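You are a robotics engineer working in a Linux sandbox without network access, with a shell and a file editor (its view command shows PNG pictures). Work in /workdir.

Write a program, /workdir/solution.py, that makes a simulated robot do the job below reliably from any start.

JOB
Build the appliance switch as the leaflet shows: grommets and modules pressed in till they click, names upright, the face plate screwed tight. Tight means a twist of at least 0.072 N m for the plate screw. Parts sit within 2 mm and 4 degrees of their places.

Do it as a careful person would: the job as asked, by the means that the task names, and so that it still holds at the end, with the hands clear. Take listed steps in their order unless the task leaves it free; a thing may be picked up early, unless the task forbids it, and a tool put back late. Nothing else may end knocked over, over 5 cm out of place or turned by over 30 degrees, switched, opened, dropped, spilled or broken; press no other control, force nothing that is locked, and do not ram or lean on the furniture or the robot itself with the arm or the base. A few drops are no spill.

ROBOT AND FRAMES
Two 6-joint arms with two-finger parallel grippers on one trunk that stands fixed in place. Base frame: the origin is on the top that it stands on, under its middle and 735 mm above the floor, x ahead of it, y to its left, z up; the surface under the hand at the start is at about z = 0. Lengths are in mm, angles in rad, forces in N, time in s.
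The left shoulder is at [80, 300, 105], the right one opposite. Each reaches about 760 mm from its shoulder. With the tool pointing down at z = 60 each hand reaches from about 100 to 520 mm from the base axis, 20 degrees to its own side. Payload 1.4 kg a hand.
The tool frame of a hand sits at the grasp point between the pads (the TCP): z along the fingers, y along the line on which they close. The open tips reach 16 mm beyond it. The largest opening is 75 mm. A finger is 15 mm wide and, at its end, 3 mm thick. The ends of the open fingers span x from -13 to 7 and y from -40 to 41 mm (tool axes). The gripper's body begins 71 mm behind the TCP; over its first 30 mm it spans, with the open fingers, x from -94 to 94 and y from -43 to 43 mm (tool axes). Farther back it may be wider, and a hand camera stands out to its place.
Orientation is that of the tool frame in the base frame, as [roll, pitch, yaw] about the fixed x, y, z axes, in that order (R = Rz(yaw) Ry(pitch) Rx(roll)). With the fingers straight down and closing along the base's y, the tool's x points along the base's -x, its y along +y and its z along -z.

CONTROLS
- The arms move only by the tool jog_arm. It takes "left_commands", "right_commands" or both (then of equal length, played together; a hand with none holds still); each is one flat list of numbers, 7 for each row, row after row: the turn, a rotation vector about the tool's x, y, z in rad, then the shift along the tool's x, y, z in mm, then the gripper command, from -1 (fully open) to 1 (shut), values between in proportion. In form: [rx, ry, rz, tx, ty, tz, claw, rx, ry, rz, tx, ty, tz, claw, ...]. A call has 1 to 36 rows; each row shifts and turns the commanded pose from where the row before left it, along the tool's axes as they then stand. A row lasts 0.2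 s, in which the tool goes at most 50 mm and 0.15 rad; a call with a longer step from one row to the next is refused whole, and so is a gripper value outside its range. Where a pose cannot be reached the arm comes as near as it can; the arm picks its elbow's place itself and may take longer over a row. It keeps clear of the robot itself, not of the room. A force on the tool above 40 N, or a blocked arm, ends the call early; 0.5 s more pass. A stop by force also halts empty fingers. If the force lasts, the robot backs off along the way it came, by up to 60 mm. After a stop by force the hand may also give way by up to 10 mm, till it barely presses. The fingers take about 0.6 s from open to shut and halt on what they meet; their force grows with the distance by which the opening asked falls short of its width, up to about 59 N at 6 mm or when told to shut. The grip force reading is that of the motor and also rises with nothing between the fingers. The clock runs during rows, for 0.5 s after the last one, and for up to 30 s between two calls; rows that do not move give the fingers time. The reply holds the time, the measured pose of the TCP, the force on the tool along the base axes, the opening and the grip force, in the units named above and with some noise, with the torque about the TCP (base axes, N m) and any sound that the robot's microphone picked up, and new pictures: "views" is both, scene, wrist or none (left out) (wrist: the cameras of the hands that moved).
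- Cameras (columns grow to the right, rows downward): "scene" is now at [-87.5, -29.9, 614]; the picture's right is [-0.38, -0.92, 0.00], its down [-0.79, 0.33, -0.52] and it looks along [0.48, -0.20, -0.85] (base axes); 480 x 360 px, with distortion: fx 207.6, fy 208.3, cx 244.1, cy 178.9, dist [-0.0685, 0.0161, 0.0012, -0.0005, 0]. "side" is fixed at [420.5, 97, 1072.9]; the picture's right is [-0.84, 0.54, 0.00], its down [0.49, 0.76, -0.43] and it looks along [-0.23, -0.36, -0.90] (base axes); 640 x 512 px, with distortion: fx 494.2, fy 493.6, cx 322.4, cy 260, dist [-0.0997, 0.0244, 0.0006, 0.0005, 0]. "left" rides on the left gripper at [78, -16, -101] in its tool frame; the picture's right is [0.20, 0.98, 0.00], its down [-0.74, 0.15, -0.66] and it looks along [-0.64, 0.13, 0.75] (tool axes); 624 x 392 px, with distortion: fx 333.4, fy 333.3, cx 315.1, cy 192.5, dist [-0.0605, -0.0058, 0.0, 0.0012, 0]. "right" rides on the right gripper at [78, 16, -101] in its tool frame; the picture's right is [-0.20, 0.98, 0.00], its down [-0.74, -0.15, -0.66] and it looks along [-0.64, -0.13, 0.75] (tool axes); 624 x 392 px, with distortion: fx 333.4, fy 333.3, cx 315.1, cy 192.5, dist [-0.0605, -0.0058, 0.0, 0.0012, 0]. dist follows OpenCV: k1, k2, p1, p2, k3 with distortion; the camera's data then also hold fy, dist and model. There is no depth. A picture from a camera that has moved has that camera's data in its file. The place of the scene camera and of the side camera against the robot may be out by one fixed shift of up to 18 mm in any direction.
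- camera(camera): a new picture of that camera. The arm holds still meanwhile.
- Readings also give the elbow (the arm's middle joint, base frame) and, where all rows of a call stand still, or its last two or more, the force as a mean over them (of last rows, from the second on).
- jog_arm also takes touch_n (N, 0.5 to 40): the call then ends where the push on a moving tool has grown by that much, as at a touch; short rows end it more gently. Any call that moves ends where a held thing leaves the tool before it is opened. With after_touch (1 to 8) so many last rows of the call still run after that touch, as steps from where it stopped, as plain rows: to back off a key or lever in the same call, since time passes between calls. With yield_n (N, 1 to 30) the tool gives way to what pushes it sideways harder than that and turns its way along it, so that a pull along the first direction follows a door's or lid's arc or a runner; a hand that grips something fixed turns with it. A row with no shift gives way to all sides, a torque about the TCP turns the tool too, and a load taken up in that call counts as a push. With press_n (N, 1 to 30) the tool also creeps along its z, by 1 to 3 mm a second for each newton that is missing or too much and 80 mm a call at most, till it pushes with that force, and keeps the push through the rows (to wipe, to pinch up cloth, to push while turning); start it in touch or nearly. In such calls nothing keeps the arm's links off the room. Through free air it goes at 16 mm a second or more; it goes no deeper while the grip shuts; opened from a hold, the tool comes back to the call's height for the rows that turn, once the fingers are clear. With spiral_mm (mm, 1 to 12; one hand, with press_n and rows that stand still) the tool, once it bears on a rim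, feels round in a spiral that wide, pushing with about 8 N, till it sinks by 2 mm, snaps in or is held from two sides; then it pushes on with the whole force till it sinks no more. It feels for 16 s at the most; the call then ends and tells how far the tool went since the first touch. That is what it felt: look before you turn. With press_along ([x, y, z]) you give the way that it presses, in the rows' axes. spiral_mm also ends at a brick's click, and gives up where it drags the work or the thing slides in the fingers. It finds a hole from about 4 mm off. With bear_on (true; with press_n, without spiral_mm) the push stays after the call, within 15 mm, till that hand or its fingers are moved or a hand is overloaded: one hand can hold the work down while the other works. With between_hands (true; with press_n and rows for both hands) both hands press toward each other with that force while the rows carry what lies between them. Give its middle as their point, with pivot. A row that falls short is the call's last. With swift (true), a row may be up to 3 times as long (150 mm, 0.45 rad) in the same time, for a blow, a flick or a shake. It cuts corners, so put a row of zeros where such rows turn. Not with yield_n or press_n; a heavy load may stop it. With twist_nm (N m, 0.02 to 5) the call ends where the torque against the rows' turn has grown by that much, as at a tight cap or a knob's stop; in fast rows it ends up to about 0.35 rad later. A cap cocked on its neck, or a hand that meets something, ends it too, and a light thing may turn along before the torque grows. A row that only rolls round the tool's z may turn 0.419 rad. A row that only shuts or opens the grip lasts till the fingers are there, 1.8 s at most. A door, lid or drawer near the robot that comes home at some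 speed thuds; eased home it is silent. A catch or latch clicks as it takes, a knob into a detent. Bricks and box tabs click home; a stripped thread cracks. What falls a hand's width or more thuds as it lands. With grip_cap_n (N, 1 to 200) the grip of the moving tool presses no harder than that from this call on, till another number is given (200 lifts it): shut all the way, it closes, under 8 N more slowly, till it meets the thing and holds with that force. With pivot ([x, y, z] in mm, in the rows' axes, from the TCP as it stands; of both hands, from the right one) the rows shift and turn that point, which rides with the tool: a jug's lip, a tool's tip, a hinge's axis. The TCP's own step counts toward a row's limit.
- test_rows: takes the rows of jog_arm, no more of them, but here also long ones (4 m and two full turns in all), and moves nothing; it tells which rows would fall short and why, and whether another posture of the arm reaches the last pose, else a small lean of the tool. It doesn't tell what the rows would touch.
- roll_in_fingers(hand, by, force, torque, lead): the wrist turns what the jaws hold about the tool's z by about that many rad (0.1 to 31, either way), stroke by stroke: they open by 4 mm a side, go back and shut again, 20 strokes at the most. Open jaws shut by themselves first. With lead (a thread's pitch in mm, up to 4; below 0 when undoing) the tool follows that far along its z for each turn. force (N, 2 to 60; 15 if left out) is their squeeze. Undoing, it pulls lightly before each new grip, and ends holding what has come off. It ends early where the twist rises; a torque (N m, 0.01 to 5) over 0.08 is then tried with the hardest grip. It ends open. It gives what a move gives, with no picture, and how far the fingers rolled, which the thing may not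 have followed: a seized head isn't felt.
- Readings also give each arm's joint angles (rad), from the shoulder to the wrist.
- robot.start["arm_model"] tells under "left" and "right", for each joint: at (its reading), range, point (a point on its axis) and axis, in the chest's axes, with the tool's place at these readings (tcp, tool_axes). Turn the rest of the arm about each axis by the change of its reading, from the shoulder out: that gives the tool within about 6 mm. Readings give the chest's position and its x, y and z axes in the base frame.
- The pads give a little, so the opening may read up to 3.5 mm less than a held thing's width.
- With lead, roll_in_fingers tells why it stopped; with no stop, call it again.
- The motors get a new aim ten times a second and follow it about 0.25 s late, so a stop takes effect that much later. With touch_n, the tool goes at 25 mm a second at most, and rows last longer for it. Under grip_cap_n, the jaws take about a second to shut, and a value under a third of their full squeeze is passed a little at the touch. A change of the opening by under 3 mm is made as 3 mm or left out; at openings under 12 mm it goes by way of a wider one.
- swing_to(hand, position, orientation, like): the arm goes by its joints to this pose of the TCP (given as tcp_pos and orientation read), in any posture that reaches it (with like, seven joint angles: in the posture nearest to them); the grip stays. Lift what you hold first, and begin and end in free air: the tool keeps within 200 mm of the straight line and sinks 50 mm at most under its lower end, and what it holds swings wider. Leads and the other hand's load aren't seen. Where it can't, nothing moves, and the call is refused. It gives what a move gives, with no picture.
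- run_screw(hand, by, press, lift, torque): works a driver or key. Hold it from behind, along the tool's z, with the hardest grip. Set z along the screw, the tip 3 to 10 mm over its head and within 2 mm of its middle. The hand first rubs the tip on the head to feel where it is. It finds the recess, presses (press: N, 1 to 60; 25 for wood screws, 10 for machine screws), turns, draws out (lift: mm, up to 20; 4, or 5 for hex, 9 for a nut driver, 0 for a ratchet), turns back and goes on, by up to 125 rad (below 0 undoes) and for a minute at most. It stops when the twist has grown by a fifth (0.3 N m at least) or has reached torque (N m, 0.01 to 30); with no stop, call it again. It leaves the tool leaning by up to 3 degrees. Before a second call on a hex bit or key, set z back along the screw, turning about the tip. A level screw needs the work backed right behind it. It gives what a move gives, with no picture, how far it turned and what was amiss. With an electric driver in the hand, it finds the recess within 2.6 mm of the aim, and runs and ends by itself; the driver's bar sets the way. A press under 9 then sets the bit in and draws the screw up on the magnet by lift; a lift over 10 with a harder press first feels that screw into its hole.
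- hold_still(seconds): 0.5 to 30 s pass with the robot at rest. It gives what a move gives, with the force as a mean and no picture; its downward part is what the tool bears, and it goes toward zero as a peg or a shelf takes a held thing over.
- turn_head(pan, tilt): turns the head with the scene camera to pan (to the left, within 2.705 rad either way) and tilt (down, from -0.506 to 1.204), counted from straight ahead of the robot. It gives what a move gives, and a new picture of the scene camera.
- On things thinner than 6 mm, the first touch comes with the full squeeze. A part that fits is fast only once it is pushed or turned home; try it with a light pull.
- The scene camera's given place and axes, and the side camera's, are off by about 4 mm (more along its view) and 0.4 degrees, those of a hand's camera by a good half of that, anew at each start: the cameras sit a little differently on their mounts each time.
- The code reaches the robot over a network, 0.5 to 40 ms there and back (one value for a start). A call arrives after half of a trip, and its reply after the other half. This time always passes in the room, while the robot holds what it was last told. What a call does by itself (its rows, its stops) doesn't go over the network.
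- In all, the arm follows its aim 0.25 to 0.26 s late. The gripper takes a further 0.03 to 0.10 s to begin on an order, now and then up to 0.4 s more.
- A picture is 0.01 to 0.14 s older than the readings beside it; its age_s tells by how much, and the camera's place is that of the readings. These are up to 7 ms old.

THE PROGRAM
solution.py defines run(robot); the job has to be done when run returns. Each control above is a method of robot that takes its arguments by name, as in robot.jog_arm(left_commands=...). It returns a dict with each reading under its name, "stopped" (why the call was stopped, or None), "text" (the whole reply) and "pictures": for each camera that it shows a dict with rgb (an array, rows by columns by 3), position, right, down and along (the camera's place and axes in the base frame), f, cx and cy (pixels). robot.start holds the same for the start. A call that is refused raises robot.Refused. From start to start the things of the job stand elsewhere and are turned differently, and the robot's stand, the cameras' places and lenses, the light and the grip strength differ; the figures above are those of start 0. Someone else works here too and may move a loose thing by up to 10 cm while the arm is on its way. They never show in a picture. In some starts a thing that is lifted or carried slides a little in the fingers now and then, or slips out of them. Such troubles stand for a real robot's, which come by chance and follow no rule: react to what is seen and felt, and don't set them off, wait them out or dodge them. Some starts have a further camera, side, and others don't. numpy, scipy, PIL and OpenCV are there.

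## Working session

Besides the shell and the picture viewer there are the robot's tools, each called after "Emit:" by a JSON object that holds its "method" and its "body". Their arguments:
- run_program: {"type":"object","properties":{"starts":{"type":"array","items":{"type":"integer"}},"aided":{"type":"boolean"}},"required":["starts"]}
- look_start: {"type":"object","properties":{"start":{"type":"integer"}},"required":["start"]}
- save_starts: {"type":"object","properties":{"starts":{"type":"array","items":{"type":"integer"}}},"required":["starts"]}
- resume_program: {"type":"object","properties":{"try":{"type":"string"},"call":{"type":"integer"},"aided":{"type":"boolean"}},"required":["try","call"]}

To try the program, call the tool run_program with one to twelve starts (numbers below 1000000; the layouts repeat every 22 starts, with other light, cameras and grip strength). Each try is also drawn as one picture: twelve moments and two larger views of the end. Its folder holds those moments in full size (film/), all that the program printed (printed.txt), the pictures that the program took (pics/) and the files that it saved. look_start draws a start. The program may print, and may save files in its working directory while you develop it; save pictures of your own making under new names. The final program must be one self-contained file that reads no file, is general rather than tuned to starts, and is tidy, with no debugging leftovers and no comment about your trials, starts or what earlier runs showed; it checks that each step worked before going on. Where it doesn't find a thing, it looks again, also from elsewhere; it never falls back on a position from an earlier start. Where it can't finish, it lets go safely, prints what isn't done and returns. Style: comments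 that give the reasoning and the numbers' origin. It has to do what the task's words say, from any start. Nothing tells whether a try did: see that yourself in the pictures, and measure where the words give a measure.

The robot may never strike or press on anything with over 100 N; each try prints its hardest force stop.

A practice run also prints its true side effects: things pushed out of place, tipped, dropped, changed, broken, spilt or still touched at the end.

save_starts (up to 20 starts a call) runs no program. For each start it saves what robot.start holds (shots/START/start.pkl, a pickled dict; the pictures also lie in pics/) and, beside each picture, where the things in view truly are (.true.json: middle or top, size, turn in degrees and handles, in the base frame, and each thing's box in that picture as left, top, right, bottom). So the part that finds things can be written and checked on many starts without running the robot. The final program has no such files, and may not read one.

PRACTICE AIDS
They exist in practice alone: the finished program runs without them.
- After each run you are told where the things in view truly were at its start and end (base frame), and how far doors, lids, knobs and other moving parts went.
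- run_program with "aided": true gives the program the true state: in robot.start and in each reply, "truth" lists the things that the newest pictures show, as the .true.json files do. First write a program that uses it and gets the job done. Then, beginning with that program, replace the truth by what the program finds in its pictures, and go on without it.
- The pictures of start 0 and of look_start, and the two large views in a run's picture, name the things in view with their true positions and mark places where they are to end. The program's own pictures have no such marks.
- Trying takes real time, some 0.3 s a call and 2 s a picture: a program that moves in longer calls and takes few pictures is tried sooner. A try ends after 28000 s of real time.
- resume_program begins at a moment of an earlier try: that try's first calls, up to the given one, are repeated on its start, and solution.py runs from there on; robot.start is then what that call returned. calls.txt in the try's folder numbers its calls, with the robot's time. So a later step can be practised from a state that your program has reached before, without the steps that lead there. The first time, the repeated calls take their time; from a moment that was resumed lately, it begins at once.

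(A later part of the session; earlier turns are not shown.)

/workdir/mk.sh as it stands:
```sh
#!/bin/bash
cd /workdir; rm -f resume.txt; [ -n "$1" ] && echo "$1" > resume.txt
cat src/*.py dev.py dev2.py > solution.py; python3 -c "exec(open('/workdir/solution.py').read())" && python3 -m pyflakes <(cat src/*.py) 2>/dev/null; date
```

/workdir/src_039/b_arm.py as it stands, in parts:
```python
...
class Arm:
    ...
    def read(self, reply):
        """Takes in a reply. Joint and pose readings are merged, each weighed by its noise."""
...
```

```bash
cd /workdir; grep -h "heard" runs/039*/notes.txt | cut -c1-120 | sed 's/^\[[^]]*\]//' | sort | uniq -c; cat src/a_geometry.py; sed -n 1,60p src/e_eye.py
```

```text
"""Builds the appliance switch with the right arm, guided by that arm's hand camera."""
import itertools
from functools import lru_cache, partial

import cv2
import numpy as np
from scipy import ndimage, optimize
from scipy.spatial.transform import Rotation


class Failed(Exception):
    """A step that did not work; the message says what was seen or felt."""


# ---------------------------------------------------------------------------------------------
# Poses: 4 x 4 matrices, in mm and rad
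# ---------------------------------------------------------------------------------------------

def turn(vector):
    return cv2.Rodrigues(np.asarray(vector, float))[0]


def pose(position=(0, 0, 0), rotation=None):
    T = np.eye(4)
    T[:3, 3] = position
    if rotation is not None:
        T[:3, :3] = rotation
    return T


def flat(x=0, y=0, z=0, yaw=0):
    return pose((x, y, z), turn([0, 0, yaw]))


def inverse(T):
    return pose(-T[:3, :3].T @ T[:3, 3], T[:3, :3].T)


def apply(T, points):
    return np.asarray(points, float) @ T[:3, :3].T + T[:3, 3]


def from_step(step):
    """The pose for six numbers: a shift and a rotation vector."""
    return pose(step[:3], turn(step[3:]))


def to_step(T):
    return np.r_[T[:3, 3], Rotation.from_matrix(T[:3, :3]).as_rotvec()]


def gap(goal, now):
    """The shift and the turn, in base axes, that lead from one pose to another."""
    return np.r_[goal[:3, 3] - now[:3, 3], to_step(goal @ inverse(now))[3:]]


def moved(T, x=0, y=0, z=0):
    return pose((x, y, z)) @ T


def at_height(T, z):
    return moved(T, z=z - T[2, 3])


def yaw_of(T):
    return np.arctan2(T[1, 0], T[0, 0])


def tilt_of(T):
    return np.arccos(np.clip(T[2, 2], -1, 1))


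def wrap(angle, period=2 * np.pi):
    return (angle + period / 2) % period - period / 2


def heading(angle):
    return np.array([np.cos(angle), np.sin(angle)])


def apart(A, B):
    """The distance of two poses, seen from above."""
    return np.linalg.norm(A[:2, 3] - B[:2, 3])


def hand_at(x, y, z, yaw, lean=0.0):
    """The tool pointing down, its camera looking along yaw; lean swings the tips that way."""
    return flat(x, y, z, yaw) @ pose(rotation=turn([0, np.pi - lean, 0]))


# ---------------------------------------------------------------------------------------------
# The hand camera, and the calibration of camera and joints against the box
# ---------------------------------------------------------------------------------------------

# The camera's place on the tool, and its right, down and forward axes, from the robot's data.
MOUNT = pose((78, 16, -101), Rotation.from_matrix(np.transpose(
    [(-0.20, 0.98, 0.00), (-0.74, -0.15, -0.66), (-0.64, -0.13, 0.75)])).as_matrix())
CLEAR = 0.86        # the share of edge points that must fit to calibrate by; right fits have about 0.95


class Eye:
    """Takes pictures and knows where they truly were taken from.

    The hand's true pose differs from the reading mainly by a fixed offset in each joint. These
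    offsets, the camera's seat and the box's place are solved together from pictures of the
    fingers (which give the seat) and of the box (which stands level on the table).
    """

    def __init__(self, arm):
        self.arm, self.mount, self.box = arm, MOUNT, None
        self.sightings = []         # (joint readings or None, fitted pose in the camera, weights)

    def picture(self):
        reply = self.arm.robot.camera(camera=self.arm.side)
        self.arm.heard += str(reply.get("heard", ""))
        return reply["pictures"][self.arm.side]

    def look(self):
        view = View(self.picture(), self.arm.tool @ self.mount)
        view.q = self.arm.q
        for hull in hand_hulls(self.arm.opening):
            view.cover(apply(self.arm.tool, hull))
        return view

    def note(self, view, fit, q, floor):
        """Keeps a fit for the calibration; floor is what no fit can beat (play in the joints)."""
        covariance = np.linalg.inv(fit.known + 1e-6 * np.eye(6))
        seen = inverse(view.camera) @ fit.pose
        lever = np.array([to_step(inverse(seen) @ from_step(step) @ seen) for step in np.diag(floor)])
        weights = np.linalg.cholesky(np.linalg.inv(covariance + lever.T @ lever)).T
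        self.sightings.append((q, seen, weights))

    def calibrate(self):
        arm = self.arm
        self.note_fingers()
        arm.ask(0)                                  # shut fingers hide least
        self.seek_box()
        # From three sides and at several heights and leans, so that every joint takes new angles.
        # The places that show most of the box come first, while the least is known.
        for place in 2 * ((-100, -60, 200, 0.2, 0.2), (-140, 30, 145, -0.3), (-40, -40, 140, -1.5),
                          (40, 0, 125, -1.6), (0, 40, 140, 1.5), (-70, 60, 125, 1.2), (0, -20, 110, -1.57)):
            arm.travel(self.box @ hand_at(*place))
            self.sight_box(self.look())
            if sum(q is not None for q, _, _ in self.sightings) == 8:
                return
        raise Failed("the box does not show well enough to calibrate by")

    def sight_box(self, view):
```

```bash
cd /workdir; cat src/f_table.py; sed -n '/def pick_screw/,/def fit_held/p' src/g_build.py
```

```text
# ---------------------------------------------------------------------------------------------
# What lies where
# ---------------------------------------------------------------------------------------------

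ROUND = 12          # the turns of a round thing: it is gripped from one of so many sides
SURE = 0.74         # true fits have over 0.78 of their points on edges, false ones up to 0.72
LEAFLET = 155       # how far behind the box's middle the leaflet stands, at the least
OTHER_JOB = 400     # how far to its left the things of another job begin


class Kind:
    """A kind of loose thing.

    turns tells in how many ways about z it looks alike, lies at which heights it may lie. A part
    is gripped across its x, where it is width wide, with the fingertips tips over its underside.
    It counts as in its hole once it shows inside below the rim: about half as deep as it goes freely.
    """

    def __init__(self, name, shape, size, turns, lies=(0.0,), width=None, tips=None, inside=2.2, clicks=False):
        self.name, self.shape, self.size, self.turns, self.lies = name, shape, np.array(size), turns, lies
        self.width, self.tips, self.inside, self.clicks = width, tips, inside, clicks
        # Places and turns are searched in steps that move the outline by about a cell.
        radius = np.hypot(*self.size[:2]) / 2
        self.cell = 1.5 if radius < 20 else 2.0 if radius < 50 else 3.0
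        self.yaws = np.arange(0, 2 * np.pi / turns, 2.2 * self.cell / radius) if turns < ROUND else [0.0]

    def fit(self, view, T, height=1.5, front=None):
        """Fits the shape, taking it to lie about as it does at T, within so much in height."""
        tilt = 0.01 if tilt_of(T) < 0.04 else 0.04
        return Fit(view, self.shape, T, [4, 4, height, tilt, tilt, 0.15 if self.turns < ROUND else 0.01],
                   (6, 4, 3, 2), front)


GROMMETS = Kind("grommet", GROMMET, (26, 26, 16), ROUND, width=26, tips=9.0, clicks=True)
YOKES = Kind("yoke", YOKE, (48, 131, THICK), 2, (RAILS, 0.0), width=48, tips=-3.5)
MODULES = Kind("module", MODULE, (38.1, 24.6, 33.5), 1, width=38.1, tips=22.0, clicks=True)
PLATES = Kind("face plate", PLATE, (146, 146, THICK), 2, (RAILS, 0.0), width=24.4, tips=3.5, inside=1.3)
SCREWS = Kind("screw", SCREW, (9, 9, 20), ROUND, width=9, tips=13.5, inside=1.5)
BLOCKS = Kind("screw block", BLOCK, (30, 70, 20), 2)
STANDS = Kind("driver's stand", STAND, (70, 105, 70), 2)
SMALL, FLAT, WOODEN = (GROMMETS, MODULES), (YOKES, PLATES), (BLOCKS, STANDS)

# The rockers' colours as shares of the bezel's white, in the leaflet's order.
COLOURS = {"oven": (0.74, 0.24, 0.22), "hob": (0.91, 0.5, 0.23), "hood": (0.58, 0.58, 0.59),
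           "tap": (0.93, 0.78, 0.22), "fridge": (0.26, 0.37, 0.64), "freezer": (0.2, 0.2, 0.2),
           "dishes": (0.31, 0.54, 0.34), "wine": (0.42, 0.31, 0.54)}
FOREIGN = 0.25      # a colour that is more unlike them all is no rocker's

# Where the hand goes to look (x, y, z, yaw and lean in the box's frame). The first places show the
# driver's stand, the next all that is laid out to the right twice, clear of the fingers, and the
# next the rack to the left.
STAND_VIEWS = ((-73, -192, 140, 0.45), (-138, -249, 140, -0.9, 0.2), (-99, -125, 140, 0.15, 0.2))
RIGHT_VIEWS = ((0, -160, 110, -1.5), (-20, -200, 140, -1.5), (-60, -240, 110, -0.3), (-80, -260, 110, -1.2),
               (-100, -260, 140, -1.8), (-220, -200, 110, 0), (-80, -100, 110, -1.8))
LEFT_VIEWS = ((-165, 170, 130, 1.57), (-80, 170, 130, 1.57), (-20, 160, 130, 1.3))
OTHER_VIEWS = ((0, -70, 130, -0.6), (-130, -130, 130, -0.9), (-200, -280, 130, -1.6), (-140, -20, 130, -1.7),
               (-140, 20, 130, 1.7), (0, 70, 130, 0.6), (-120, 250, 130, 1.0), (-220, 200, 130, 1.6))


def rocker_colour(view, T):
    """The rocker's colour as a share of the bezel's white, or None where they don't show.

    Gloss only ever lightens a colour, so the darker of the rocker's two faces is taken. The
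    colour bleeds into the narrow bezel, so the whitest places on that are taken.
    """
    high = BEZEL[1]
    faces = [view.colours(apply(T, [(x + dx, y, high + z) for dx in (-1.5, 1.5) for y in (-5, 0, 5)]))
             for x, z in ((-9, 1.5), (1, 3))]
    bezel = view.colours(apply(T, [(x, y, high) for x in (-16.5, 17) for y in range(-9, 10, 3)]))
    if min(map(len, [*faces, bezel])) < 4:
        return None
    white = bezel[np.argsort(bezel.min(1))[-3:]].mean(0)
    return min((np.median(face, 0) for face in faces), key=np.sum) / np.maximum(white, 0.02)


def upright(view, T):
    """How much whiter a module is where T has its name than at the other end (-1 to 1)."""
    name, rocker = (view.colours(apply(T, [(side * x, y, BEZEL[1] + 0.75) for x in (9.5, 11, 12.5)
                                           for y in range(-7, 8, 2)])) for side in (1, -1))
    if min(len(name), len(rocker)) < 12:
        return 0.0
    name, rocker = np.percentile(name.min(1), 80), np.percentile(rocker.min(1), 80)     # between the letters
    return (name - rocker) / max(name, rocker, 0.05)


def unlike(colour, name):
    """How far a colour is from that of this module, with some gloss or shade on it."""
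    true = np.array(COLOURS[name])
    gloss, shade = np.meshgrid(np.arange(-0.15, 0.7, 0.05), np.arange(0.55, 1.16, 0.05))
    seen = (true + gloss[..., None] * (1 - true)) * shade[..., None]
    return (np.linalg.norm(seen - colour, axis=2) + 0.2 * abs(gloss) + 0.2 * abs(shade - 1)).min()


class Thing:
    def __init__(self, kind, T):
        self.kind, self.pose = kind, T
        self.distance, self.match, self.colours = np.inf, 0.0, []
        self.pointing = np.zeros(3)                 # toward a module's name, summed over all sightings

    def block(self):
        return self.pose @ pose((0, 0, self.kind.size[2] / 2)), self.kind.size / 2

    def note(self, view, fit):
        """Takes in a sighting; the nearest one gives the pose."""
        distance = np.linalg.norm(view.camera[:3, 3] - fit.pose[:3, 3])
        if distance < self.distance + 30:
            level = tilt_of(self.pose) < 0.04
            self.pose = flat(*fit.pose[:3, 3], yaw_of(fit.pose)) if level else fit.pose
            self.distance = distance
        self.match = max(self.match, fit.match)
        if self.kind is MODULES:
            colour = rocker_colour(view, fit.pose)
            self.colours += [] if colour is None else [colour]
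            self.pointing = self.pointing + fit.pose[:3, 0] * (upright(view, fit.pose) + 0.02)
            if self.pointing @ self.pose[:3, 0] < 0:
                self.pose = self.pose @ flat(yaw=np.pi)

    def unlike(self, name):
        """Over all sightings; one that is far off, as at a shadow's edge, does not decide."""
        return np.mean([min(unlike(colour, name), 0.3) for colour in self.colours] or [np.inf])


class Table:
    """The box with what is in it, and the loose things as the hand camera last saw them."""

    def __init__(self, eye):
        self.eye, self.arm, self.things = eye, eye.arm, []
        self.layout = None                          # where the box stood at first
        self.built = BOX                            # in the box's frame
        self.names = list(COLOURS)                  # of the modules that are not in yet

    def all(self, kind):
        return [thing for thing in self.things if thing.kind is kind]

    def forget(self, thing):
        self.things = [other for other in self.things if other is not thing]

    def work(self):
        """The box and what is in it, in the base frame."""
        return Shape((self.built, self.eye.box))

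    def scan(self, view, kinds):
        """Enters the things of these kinds that show in the near part of a view."""
        ahead = apply(view.camera, (0, -30, 250))
        for kind in kinds:
            radius, count = 250 if kind in WOODEN else 190, 10 if kind in SMALL else 3
            for height in kind.lies:
                for _, T in search(view, kind.shape, flat(*ahead[:2], height), radius, kind.yaws, kind.cell, count):
                    self.enter(view, kind, T)

    def may_lie(self, kind, T):
        """False in the box, in the leaflet's pictures, at the other job and out of reach."""
        x, y, _ = apply(inverse(self.layout), T[:3, 3])
        return (abs(apply(inverse(self.eye.box), T[:3, 3])[:2]).max() > 95 and y < OTHER_JOB
                and x < LEAFLET + (40 if y < -280 else 0) and self.arm.reach(T) < (600 if kind is STANDS else 540))

    def enter(self, view, kind, T):
        """Enters a thing if it does lie at about T."""
        fit = kind.fit(view, T)
        if kind is MODULES and fit.match > 0.5:
            # The outline is the same either way round, all but the rocker's.
            fit = max(fit, kind.fit(view, fit.pose @ flat(yaw=np.pi)),
                      key=lambda fit: fit.match + upright(view, fit.pose))
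        # Plain blocks have few edges, which floor boards and furniture can mimic.
        if fit.match < SURE + 0.08 * (kind in WOODEN) or fit.shown < 0.6 or not self.may_lie(kind, fit.pose):
            return
        new = Thing(kind, T)
        new.note(view, fit)
        if kind is MODULES and min(map(new.unlike, COLOURS)) > FOREIGN:
            return
        for thing in self.things:
            distance = apart(thing.pose, fit.pose)
            if thing.kind is kind and distance < 12:
                return thing.note(view, fit)
            if distance < (kind.size[:2].min() + thing.kind.size[:2].min()) / 2 - 4:
                # Two things cannot be in one place: the better fit stays.
                if thing.match > fit.match + 0.03:
                    return
                self.forget(thing)
        self.things.append(new)

    def confirm(self, thing, view, radius):
        """Takes a thing's pose afresh from a close view. If it is gone, it is forgotten."""
        kind = thing.kind
        guesses = [thing.pose] + [T for _, T in search(view, kind.shape, thing.pose, radius, [0.0], kind.cell)]
        # Far from the box the calibrated height may be out by a centimetre.
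        fit = max((kind.fit(view, T, 4, self.work()) for T in guesses), key=lambda fit: fit.match)
        if fit.match < SURE - 0.06 or fit.shown < 0.25:
            self.forget(thing)
            self.scan(view, [kind])
            raise Failed(f"the {kind.name} is not where it was seen")
        thing.distance = np.inf
        thing.note(view, fit)
        if thing.pose[:3, 0] @ fit.pose[:3, 0] < 0:
            raise Failed("from close by, the module lies the other way round")

    def look_from(self, T):
        """Looks from a pose, or from nearer the arm's axis if the driver is or may be in the way."""
        arm = self.arm
        if not self.all(STANDS) or clearance(arm.outline(T, 0), self.obstacles()) < 15:
            T = arm.drawn_in(T, arm.ring)
        arm.ask(0)                                  # shut fingers hide least
        arm.travel(T)
        return self.eye.look()

    def scan_from(self, place, kinds):
        self.scan(self.look_from(self.layout @ hand_at(*place)), kinds)
        if self.all(STANDS):
            # The wrist's motor reaches 145 mm beyond the TCP, the driver 30 mm from its middle.
            self.arm.ring = min(340, *(self.arm.reach(stand.pose) - 175 for stand in self.all(STANDS)))

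    def survey(self):
        self.layout = self.eye.box
        for place in STAND_VIEWS:
            if not self.all(STANDS):
                self.scan_from(place, WOODEN)
        for place in RIGHT_VIEWS:
            self.scan_from(place, SMALL + WOODEN)
        for place in LEFT_VIEWS:
            self.scan_from(place, FLAT)

    def choose(self, kind, name):
        """The thing to take, or None. Names are given out to all modules at once, by colour."""
        things = self.all(kind)
        if kind is MODULES and things:
            costs = np.array([[thing.unlike(other) for thing in things] for other in self.names])
            for row, column in zip(*optimize.linear_sum_assignment(np.minimum(costs, FOREIGN))):
                if self.names[row] == name and costs[row, column] < FOREIGN:
                    return things[column]
            return None
        best = max((thing.match for thing in things), default=0)
        return min((thing for thing in things if thing.match > best - 0.12), default=None,
                   key=lambda thing: apart(thing.pose, self.eye.box))

    def find(self, kind, name=None):
        """Gives a thing, looking for it from one place after another if it is not known."""
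        usual = LEFT_VIEWS if kind in FLAT else RIGHT_VIEWS
        others = [place for place in OTHER_VIEWS + RIGHT_VIEWS + LEFT_VIEWS if place not in usual]
        for place in (*usual, *others):
            # Grey is told from glossy black, or yellow from orange, only once both have been seen.
            doubtful = name and len(self.all(kind)) < len(self.names) and place in usual
            if self.choose(kind, name) and not doubtful:
                break
            self.scan_from(place, [kind])
        thing = self.choose(kind, name)
        if thing is None:
            raise Failed(f"no {kind.name} is to be found")
        return thing

    def find_fallen(self, kind, last):
        """Gives a flat part that has left the fingers at last, or None. It may lean on anything
        there, so all heights and tilts are tried."""
        bearing = np.arctan2(*(last[:2, 3] - self.arm.axis)[::-1])
        tilts = [tilt for tilt in itertools.product(np.arange(-3, 4) * 0.16, repeat=2) if np.hypot(*tilt) < 0.52]
        for yaw in bearing + np.array([0, -0.8, 0.8]):
            view, guesses = self.look_from(hand_at(*(last[:2, 3] - 30 * heading(yaw)), 160, yaw)), []
            for tilt, height in itertools.product(tilts, range(4, 85, 10)):
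                around = pose((*last[:2, 3], height), turn([*tilt, 0])) @ flat(yaw=yaw_of(last))
                guesses += search(view, kind.shape, around, 80, np.arange(-0.6, 0.61, 0.08), 4)
            fits = [Fit(view, kind.shape, T, [6, 6, 8, 0.1, 0.1, 0.1], (10, 8, 6, 4, 3, 2), self.work())
                    for _, T in sorted(guesses, key=lambda guess: -guess[0])[:30]]
            fit = max((fit for fit in fits if fit.shown > 0.4), key=lambda fit: fit.match, default=None)
            if fit and fit.match > 0.8:
                return Thing(kind, fit.pose)

    def obstacles(self, but=None):
        """Blocks that the hand has to keep off, besides the box."""
        blocks = [thing.block() for thing in self.things if thing is not but]
        blocks += [(stand.pose @ pose((0, 0, 150)), np.array([23, 23, 80])) for stand in self.all(STANDS)]
        # The leaflet stands behind box and screw block, and leans back by 25 degrees or more.
        foot = max([LEAFLET - 8] + [apply(inverse(self.layout), block.pose[:3, 3])[0] + 25
                                    for block in self.all(BLOCKS)])
        leaflet = self.layout @ pose((foot, 0, 0), turn([0, np.radians(25), 0])) @ pose((50, -20, 170))
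        return blocks + [(leaflet, np.array([50, 240, 170])), (pose((0, 0, -50)), np.array([2e3, 2e3, 50]))]


def clearance(points, blocks):
    """The least distance of the points from the blocks; below 0 where they are inside."""
    least = np.inf
    for B, half in blocks:
        beyond = abs(apply(inverse(B), points)) - half
        least = min(least, (np.linalg.norm(np.maximum(beyond, 0), axis=1) + np.minimum(beyond.max(1), 0)).min())
    return least
    def pick_screw(self):
        """Takes the next screw by its head. The block's edges show where it stands."""
        arm, table = self.arm, self.table
        if not self.slots:
            raise Failed("no screw is left in the block")
        block = table.find(BLOCKS)
        block.pose = flat(*block.pose[:3, 3], wrap(yaw_of(block.pose) - yaw_of(table.layout), np.pi)
                          + yaw_of(table.layout))
        screw = Thing(SCREWS, block.pose @ pose((0, self.slots[0], SCREW_FOOT)))
        hold = self.plan_grasp(screw)
        slot = inverse(block.pose) @ screw.pose
        arm.travel(moved(screw.pose @ hold, z=40))
        table.confirm(block, self.eye.look(), 15)
        arm.move(arm.leaned(moved(block.pose @ slot @ hold, z=12)))
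        # The finger that comes first tips the screw, and the pads keep it so: the hand is centred.
        for round_ in range(3):
            table.confirm(block, self.eye.look(), 6)
            before = arm.aim
            arm.settle(block.pose @ slot @ hold, (0, 0, TIPS), 0.5, 9, round_ == 0)
            if arm.aim is before:
                break
        arm.level((block.pose @ slot @ hold)[2, 3], 0.6)
        table.confirm(block, self.eye.look(), 3)
        self.shut_on(block.pose @ slot)
        self.slots.pop(0)
        self.step.last = None
        arm.move(arm.leaned(moved(arm.tool, z=12)), pace=6, learn=False)
        arm.move(arm.leaned(moved(arm.tool, z=28)), pace=15, learn=False)
        arm.anchor()
        self.inspect()

    def fit_held(self, view, slide, spread):
```

```bash
cd /workdir; cat > t87.py <<'E'
import glob,re,sys,collections
n=0
for pat in sys.argv[1:]:
  for d in sorted(glob.glob(pat)):
    try: t=open(d+'/notes.txt').read()
    except: continue
    n+=1
    for m in re.finditer(r'== (.*?) call \d+(.*?)(?=== |$)',t,re.S):
        if 'tighten' in m.group(1): continue
        for l in m.group(2).split('\n'):
            if 'left the' in l or 'shifted' in l or 'heard' in l: print(d[5:],m.group(1),'|',l[:120])
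print(n)
E
python3 t87.py 'runs/02[4-9]*' 'runs/03*'; awk '/== face plate/,/== left screw/' runs/039_start97/notes.txt | grep -B6 -A8 "left the tool" | cut -c1-200
```

```text
028_start42 face plate | [610 v167 915s]   !! send stopped in row 4 (right hand): the held thing left the tool; the commanded pose is now the mea
030_start48 face plate | [504 v130 735s]   !! send stopped in row 8 (right hand): the held thing left the tool; the commanded pose is now the mea
030_start50 face plate | [528 v135 847s]   !! send stopped in row 5 (right hand): the held thing left the tool; the commanded pose is now the mea
033_start68 face plate | [105 v36 147s]   !! send stopped in row 4 (right hand): the held thing left the tool; the commanded pose is now the meas
034_start73 face plate | [518 v138 816s]   !! send stopped in row 9 (right hand): the held thing left the tool; the commanded pose is now the mea
034_start81 face plate | [468 v127 671s]   !! send stopped in row 15 (right hand): the held thing left the tool; the commanded pose is now the me
037_start93 face plate | [800 v230 1289s]   !! send stopped in row 6 (right hand): the held thing left the tool; the commanded pose is now the me
039_start97 face plate | [602 v171 968s]   !! send stopped in row 7 (right hand): the held thing left the tool; the commanded pose is now the mea
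039_start97 face plate | [682 v196 1125s]   !! send stopped in row 17 (right hand): the held thing left the tool; the commanded pose is now the m
80
[594 v169 954s]   see_entry [-0.1  0.6  0.3 -5.4 14.2 -3.2]
[596 v170 957s]   held 0.85 [-0.   0.   0.   0.4 -1.   0.5] 23.40
[596 v170 957s]   see_box [0.69, 0.69, 0.69, 0.62, 0.29] [ 0.4  1.5  1.   8.9 -9.3 -2.6]
[596 v170 957s]   see_entry [ 0.2  0.6  0.4 -2.8 15.3 -3.7]
[596 v170 957s]   !! enter it keeps standing on the rim
[601 v171 966s]   find_held 0.93 n1 [ 0.1  0.  -0.   2.4  2.7 -0.6] 23.40
[602 v171 968s]   !! send stopped in row 7 (right hand): the held thing left the tool; the commanded pose is now the measured one
[603 v171 969s]   sits False 0.93/0.6 [-0.1 -0.  -0.  -2.1 -3.  -0.6]
[605 v172 973s]   find_fallen last [ 313. -123.   91.] -> (array([ 336., -104.,   21.]), -175, 1) [([335.0, -111.0, 22.0], -85.0, 0)]
[605 v172 973s]   plan_grasp [ 336. -104.   21.] yaw 95 z [ 0. -0. -1.] aside 0 open 38 room 24.3
[607 v173 989s]   confirm face plate 0.82/0.7 [ 1.   1.1 -0.4  3.2 -2.3  3. ] 
[607 v173 989s]   plan_grasp [ 337. -103.   21.] yaw 95 z [ 0. -0. -1.] aside 0 open 38 room 24.0
[609 v174 991s]   confirm face plate 0.85/0.6 [-0.8  1.   0.  12.5  2.1  3.7] 
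[612 v175 993s]   confirm face plate 0.86/0.7 [-0.4 -0.1 -0.1 13.1  1.7  1.1] 
[613 v175 994s]   shut_on 23.60 54.00 held [-1.3 -0.  18.4] off -0.46
--
[676 v195 1115s]   see_box [0.78, 0.78, 0.78, 0.29, 0.48] [ 0.2 -0.1  0.9  8.7 -7.7 -3.4]
[676 v195 1115s]   see_entry [ 0.5 -1.8 -0.7  4.4 12.4  2.6]
[678 v196 1118s]   held 0.92 [-0.  -0.   0.  -3.3  0.5 -0.1] 23.60
[678 v196 1118s]   see_box [0.78] [ 0.2  1.4  0.6 12.6 -6.7 -2.7]
[678 v196 1118s]   see_entry [ 0.5 -1.6 -1.1 10.7 12.7  1.7]
[678 v196 1118s]   !! enter it keeps standing on the rim
[682 v196 1125s]   !! send stopped in row 17 (right hand): the held thing left the tool; the commanded pose is now the measured one
[683 v196 1126s]   sits False 0.78/0.3 [ 0.2  1.4  0.6 12.6 -6.7 -2.7]
[685 v197 1131s]   find_fallen last [395. -62.  93.] -> (array([378., -70.,  21.]), -174, 1) [([375.0, -79.0, 22.0], -85.0, 0)]
[685 v197 1131s]   plan_grasp [378. -70.  21.] yaw 96 z [ 0. -0. -1.] aside 0 open 38 room 23.9
[687 v198 1149s]   confirm face plate 0.85/0.6 [-0.6  0.3  0.4 -2.6  7.   2.9] 
[687 v198 1149s]   plan_grasp [377. -70.  21.] yaw 96 z [ 0. -0. -1.] aside 0 open 38 room 24.5
[689 v199 1150s]   confirm face plate 0.85/0.6 [-1.4  1.8 -0.  12.3 -0.4  5. ] 
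[692 v200 1153s]   confirm face plate 0.85/0.7 [-0.1 -0.3  0.2 11.9 -0.3 -1. ] 
[693 v200 1154s]   shut_on 23.60 54.00 held [-1.3  0.  18.4] off -0.13
```

```bash
cd /workdir; ./mk.sh "039_start107|face plate|left screw"; awk 'length>120' src/*.py | wc -l
```

```text
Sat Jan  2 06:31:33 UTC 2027
0
```

Emit:
{"method": "resume_program", "body": {"try": "039_start107", "call": 479, "aided": true}}

```text
start 107: the program ran to its end; ended at 907 s after 90 calls; force stops 0; side effects: none; picture: runs/043_start107/film.png
truly, at the start (base frame, mm): grid yoke middle [182.0, -102.0, 22.0], turned -90.0 degrees; grid yoke middle [260.0, -102.0, 22.0], turned -90.0 degrees; face plate middle [387.0, -103.0, 22.0], turned -90.0 degrees; cable grommet middle [354.0, -448.0, 8.0], turned -115.0 degrees; cable grommet middle [384.0, -521.0, 8.0], turned -107.0 degrees; oven switch module middle [296.0, -503.0, 17.0], turned -90.0 degrees; hob switch module middle [134.0, -477.0, 17.0], turned -61.0 degrees; hood switch module middle [319.0, -669.0, 17.0], turned -72.0 degrees; boiling tap switch module middle [181.0, -356.0, 17.0], turned -62.0 degrees; fridge switch module middle [197.0, -620.0, 17.0], turned -92.0 degrees; freezer switch module middle [364.0, -597.0, 17.0], turned -55.0 degrees; dishwasher switch module middle [299.0, -581.0, 17.0], turned -74.0 degrees; wine cooler switch module middle [225.0, -445.0, 17.0], turned -124.0 degrees; leg socket middle [356.0, 243.0, 28.0], turned -90.0 degrees; levelling foot middle [465.0, 243.0, 21.0], turned -90.0 degrees; socket block middle [310.0, 243.0, 9.0], turned -90.0 degrees
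truly, at the end (base frame, mm): grid yoke middle [323.0, -295.0, 52.0], turned -90.0 degrees; grid yoke middle [387.0, -295.0, 52.0], turned -90.0 degrees; face plate middle [354.0, -295.0, 64.0], turned -90.0 degrees; cable grommet middle [367.0, -267.0, 23.0], turned -174.0 degrees; cable grommet middle [367.0, -323.0, 23.0], turned 14.0 degrees; oven switch module middle [387.0, -254.0, 56.0], turned -90.0 degrees; hob switch module middle [387.0, -281.0, 56.0], turned -90.0 degrees; hood switch module middle [387.0, -308.0, 56.0], turned -91.0 degrees; boiling tap switch module middle [387.0, -335.0, 56.0], turned -90.0 degrees; fridge switch module middle [323.0, -254.0, 56.0], turned -91.0 degrees; freezer switch module middle [323.0, -281.0, 56.0], turned -91.0 degrees; dishwasher switch module middle [323.0, -308.0, 56.0], turned -91.0 degrees; wine cooler switch module middle [323.0, -335.0, 56.0], turned -90.0 degrees; leg socket middle [356.0, 243.0, 28.0], turned -90.0 degrees; levelling foot middle [465.0, 243.0, 21.0], turned -90.0 degrees; socket block middle [310.0, 243.0, 9.0], turned -90.0 degrees
The switch is built.
```

```bash
cd /workdir; grep -v "  held \|insert done\|confirm" runs/043_start107/notes.txt | cut -c1-150
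```

```text
[0 v-1 0s] == face plate call 479
[0 v-1 0s]   plan_grasp [ 378. -101.   20.] yaw 90 z [ 0. -0. -1.] aside 0 open 38 room 23.1
[3 v0 734s]   plan_grasp [ 380. -100.   20.] yaw 90 z [ 0. -0. -1.] aside 0 open 38 room 23.7
[10 v2 740s]   shut_on 23.70 59.20 held [-0.9 -0.  18.2] off 0.56
[13 v3 742s]   find_held 0.95 n1 [  0.    0.4   0.1 -11.1   2.9  -1.1] 23.70
[13 v3 742s]   pick done
[15 v4 746s]   see_box [0.53, 0.41, 0.58, 0.49, 0.73, 0.48, 0.33, 0.43] [-0.6 -1.6  2.1 -0.7 -0.6 -6.6]
[18 v5 754s]   see_box [0.67, 0.59, 0.68, 0.69, 0.73, 0.6, 0.4, 0.42] [  0.4   0.4   1.8   9.6 -10.6  -6.7]
[20 v6 760s]   see_box [0.66, 0.59, 0.6, 0.63, 0.77, 0.62, 0.44, 0.34] [  0.4  -0.1   2.1   6.7 -10.3  -6.9]
[23 v7 769s]   see_box [0.61, 0.59, 0.64, 0.55, 0.75, 0.67, 0.44, 0.39] [  0.4  -0.7   2.1   6.4 -10.5 -11.1]
[23 v7 769s]   line_up [  0.7   0.6   7.6   7.  -25.1   1.9] shift [0. 0.]
[25 v8 774s]   see_box [0.73, 0.62, 0.58, 0.62, 0.76, 0.73, 0.31, 0.33] [ 0.1  1.4  0.9  8.6 -8.3 -4.6]
[25 v8 774s]   see_entry [ 0.2 -0.4  0.5 -4.9  5.2  2.7]
[28 v8 781s]   rub [-0.2 -1.9 -2.4 -7.  19.2 -2. ]
[29 v9 781s]   see_box [0.8] [-0.3 -0.1  0.8  3.3 -6.8 -7. ]
[29 v9 781s]   see_entry [ 0.  -0.7 -2.3 -1.2 16.3  0.3]
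[35 v10 786s]   see_box [0.8] [-0.4 -1.1  1.  -3.2 -2.1 -7.8]
[35 v10 786s]   sits True 0.91/0.5 [-0.1 -0.6  0.4  0.9 -7.8 -4.1]
[35 v10 786s] == left screw call 514
[35 v10 786s]   plan_grasp [ 448. -454.   11.] yaw -21 z [ 0.   -0.2  -0.98] aside 0 open 23 room 3.2
[57 v15 833s]   shut_on 7.80 59.80 held [ 3.6  0.  30.3] off 0.17
[62 v16 841s]   find_held 1.00 n3 [  0.9  -1.3   0.3 -44.7 -51.9   1.5] 7.80
[62 v16 841s]   pick_screw done
[64 v17 846s]   see_box [0.73, 0.51, 0.7, 0.71, 0.72, 0.73, 0.39, 0.46] [ 0.2  1.1  0.9  3.1 -3.   0.9]
[66 v18 852s]   see_box [0.72, 0.43, 0.68, 0.67, 0.7, 0.71, 0.43, 0.41] [-0.3  1.2  0.9  3.6  0.1 -0.6]
[66 v18 852s]   see_entry [  1.2  -9.8  -2.3 -15.2  50.   -3. ]
[69 v18 859s]   feel_plate [ 1.6  -0.74 -2.35]
[71 v19 860s]   see_box [0.57, 0.49, 0.68, 0.57, 0.74, 0.74, 0.53, 0.43] [-0.   1.4  1.2  5.4 -3.9 -0.5]
[74 v20 870s]   see_box [0.56, 0.62, 0.69, 0.52, 0.74, 0.74, 0.42, 0.49] [-0.2  0.7  1.2  5.8 -0.4 -3.7]
[77 v21 880s]   see_box [0.53, 0.49, 0.69, 0.54, 0.74, 0.74, 0.44, 0.55] [-0.   0.9  1.   6.5 -1.6 -2.4]
[77 v21 880s]   line_up [  1.8   0.2   8.2   5.8 -48.4  -2.7] shift [0. 0.]
[79 v22 886s]   see_box [0.54, 0.49, 0.66, 0.57, 0.73, 0.73, 0.41, 0.55] [-0.6  0.7  0.9  4.6  1.1 -1.6]
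[79 v22 886s]   see_entry [ 0.4 -0.1 -3.6 -4.5 -9.  -2.1]
[81 v23 892s]   see_box [0.55, 0.65, 0.66, 0.57, 0.73, 0.73, 0.4, 0.52] [-0.5  0.4  1.   6.6  0.3 -4.4]
[81 v23 892s]   see_entry [ -0.4   0.4 -10.7  -8.4  16.   -2.5]
[86 v23 901s]   sits True
```

```bash
cd /workdir; rm -f resume.txt; cat src/*.py > solution.py; python3 -m pyflakes solution.py; python3 -c "exec(open('solution.py').read()); print('ok')"; grep -n "truth\|open(\|pickle\|start [0-9]\|trial" solution.py; wc -l solution.py; md5sum solution.py; ls runs | tail -4
```

```text
ok
1845 solution.py
74fa9fb45200f99807b00a489df42405  solution.py
040_start97
041_start100
042_start93
043_start107
python3.13: No module named pyflakes
```

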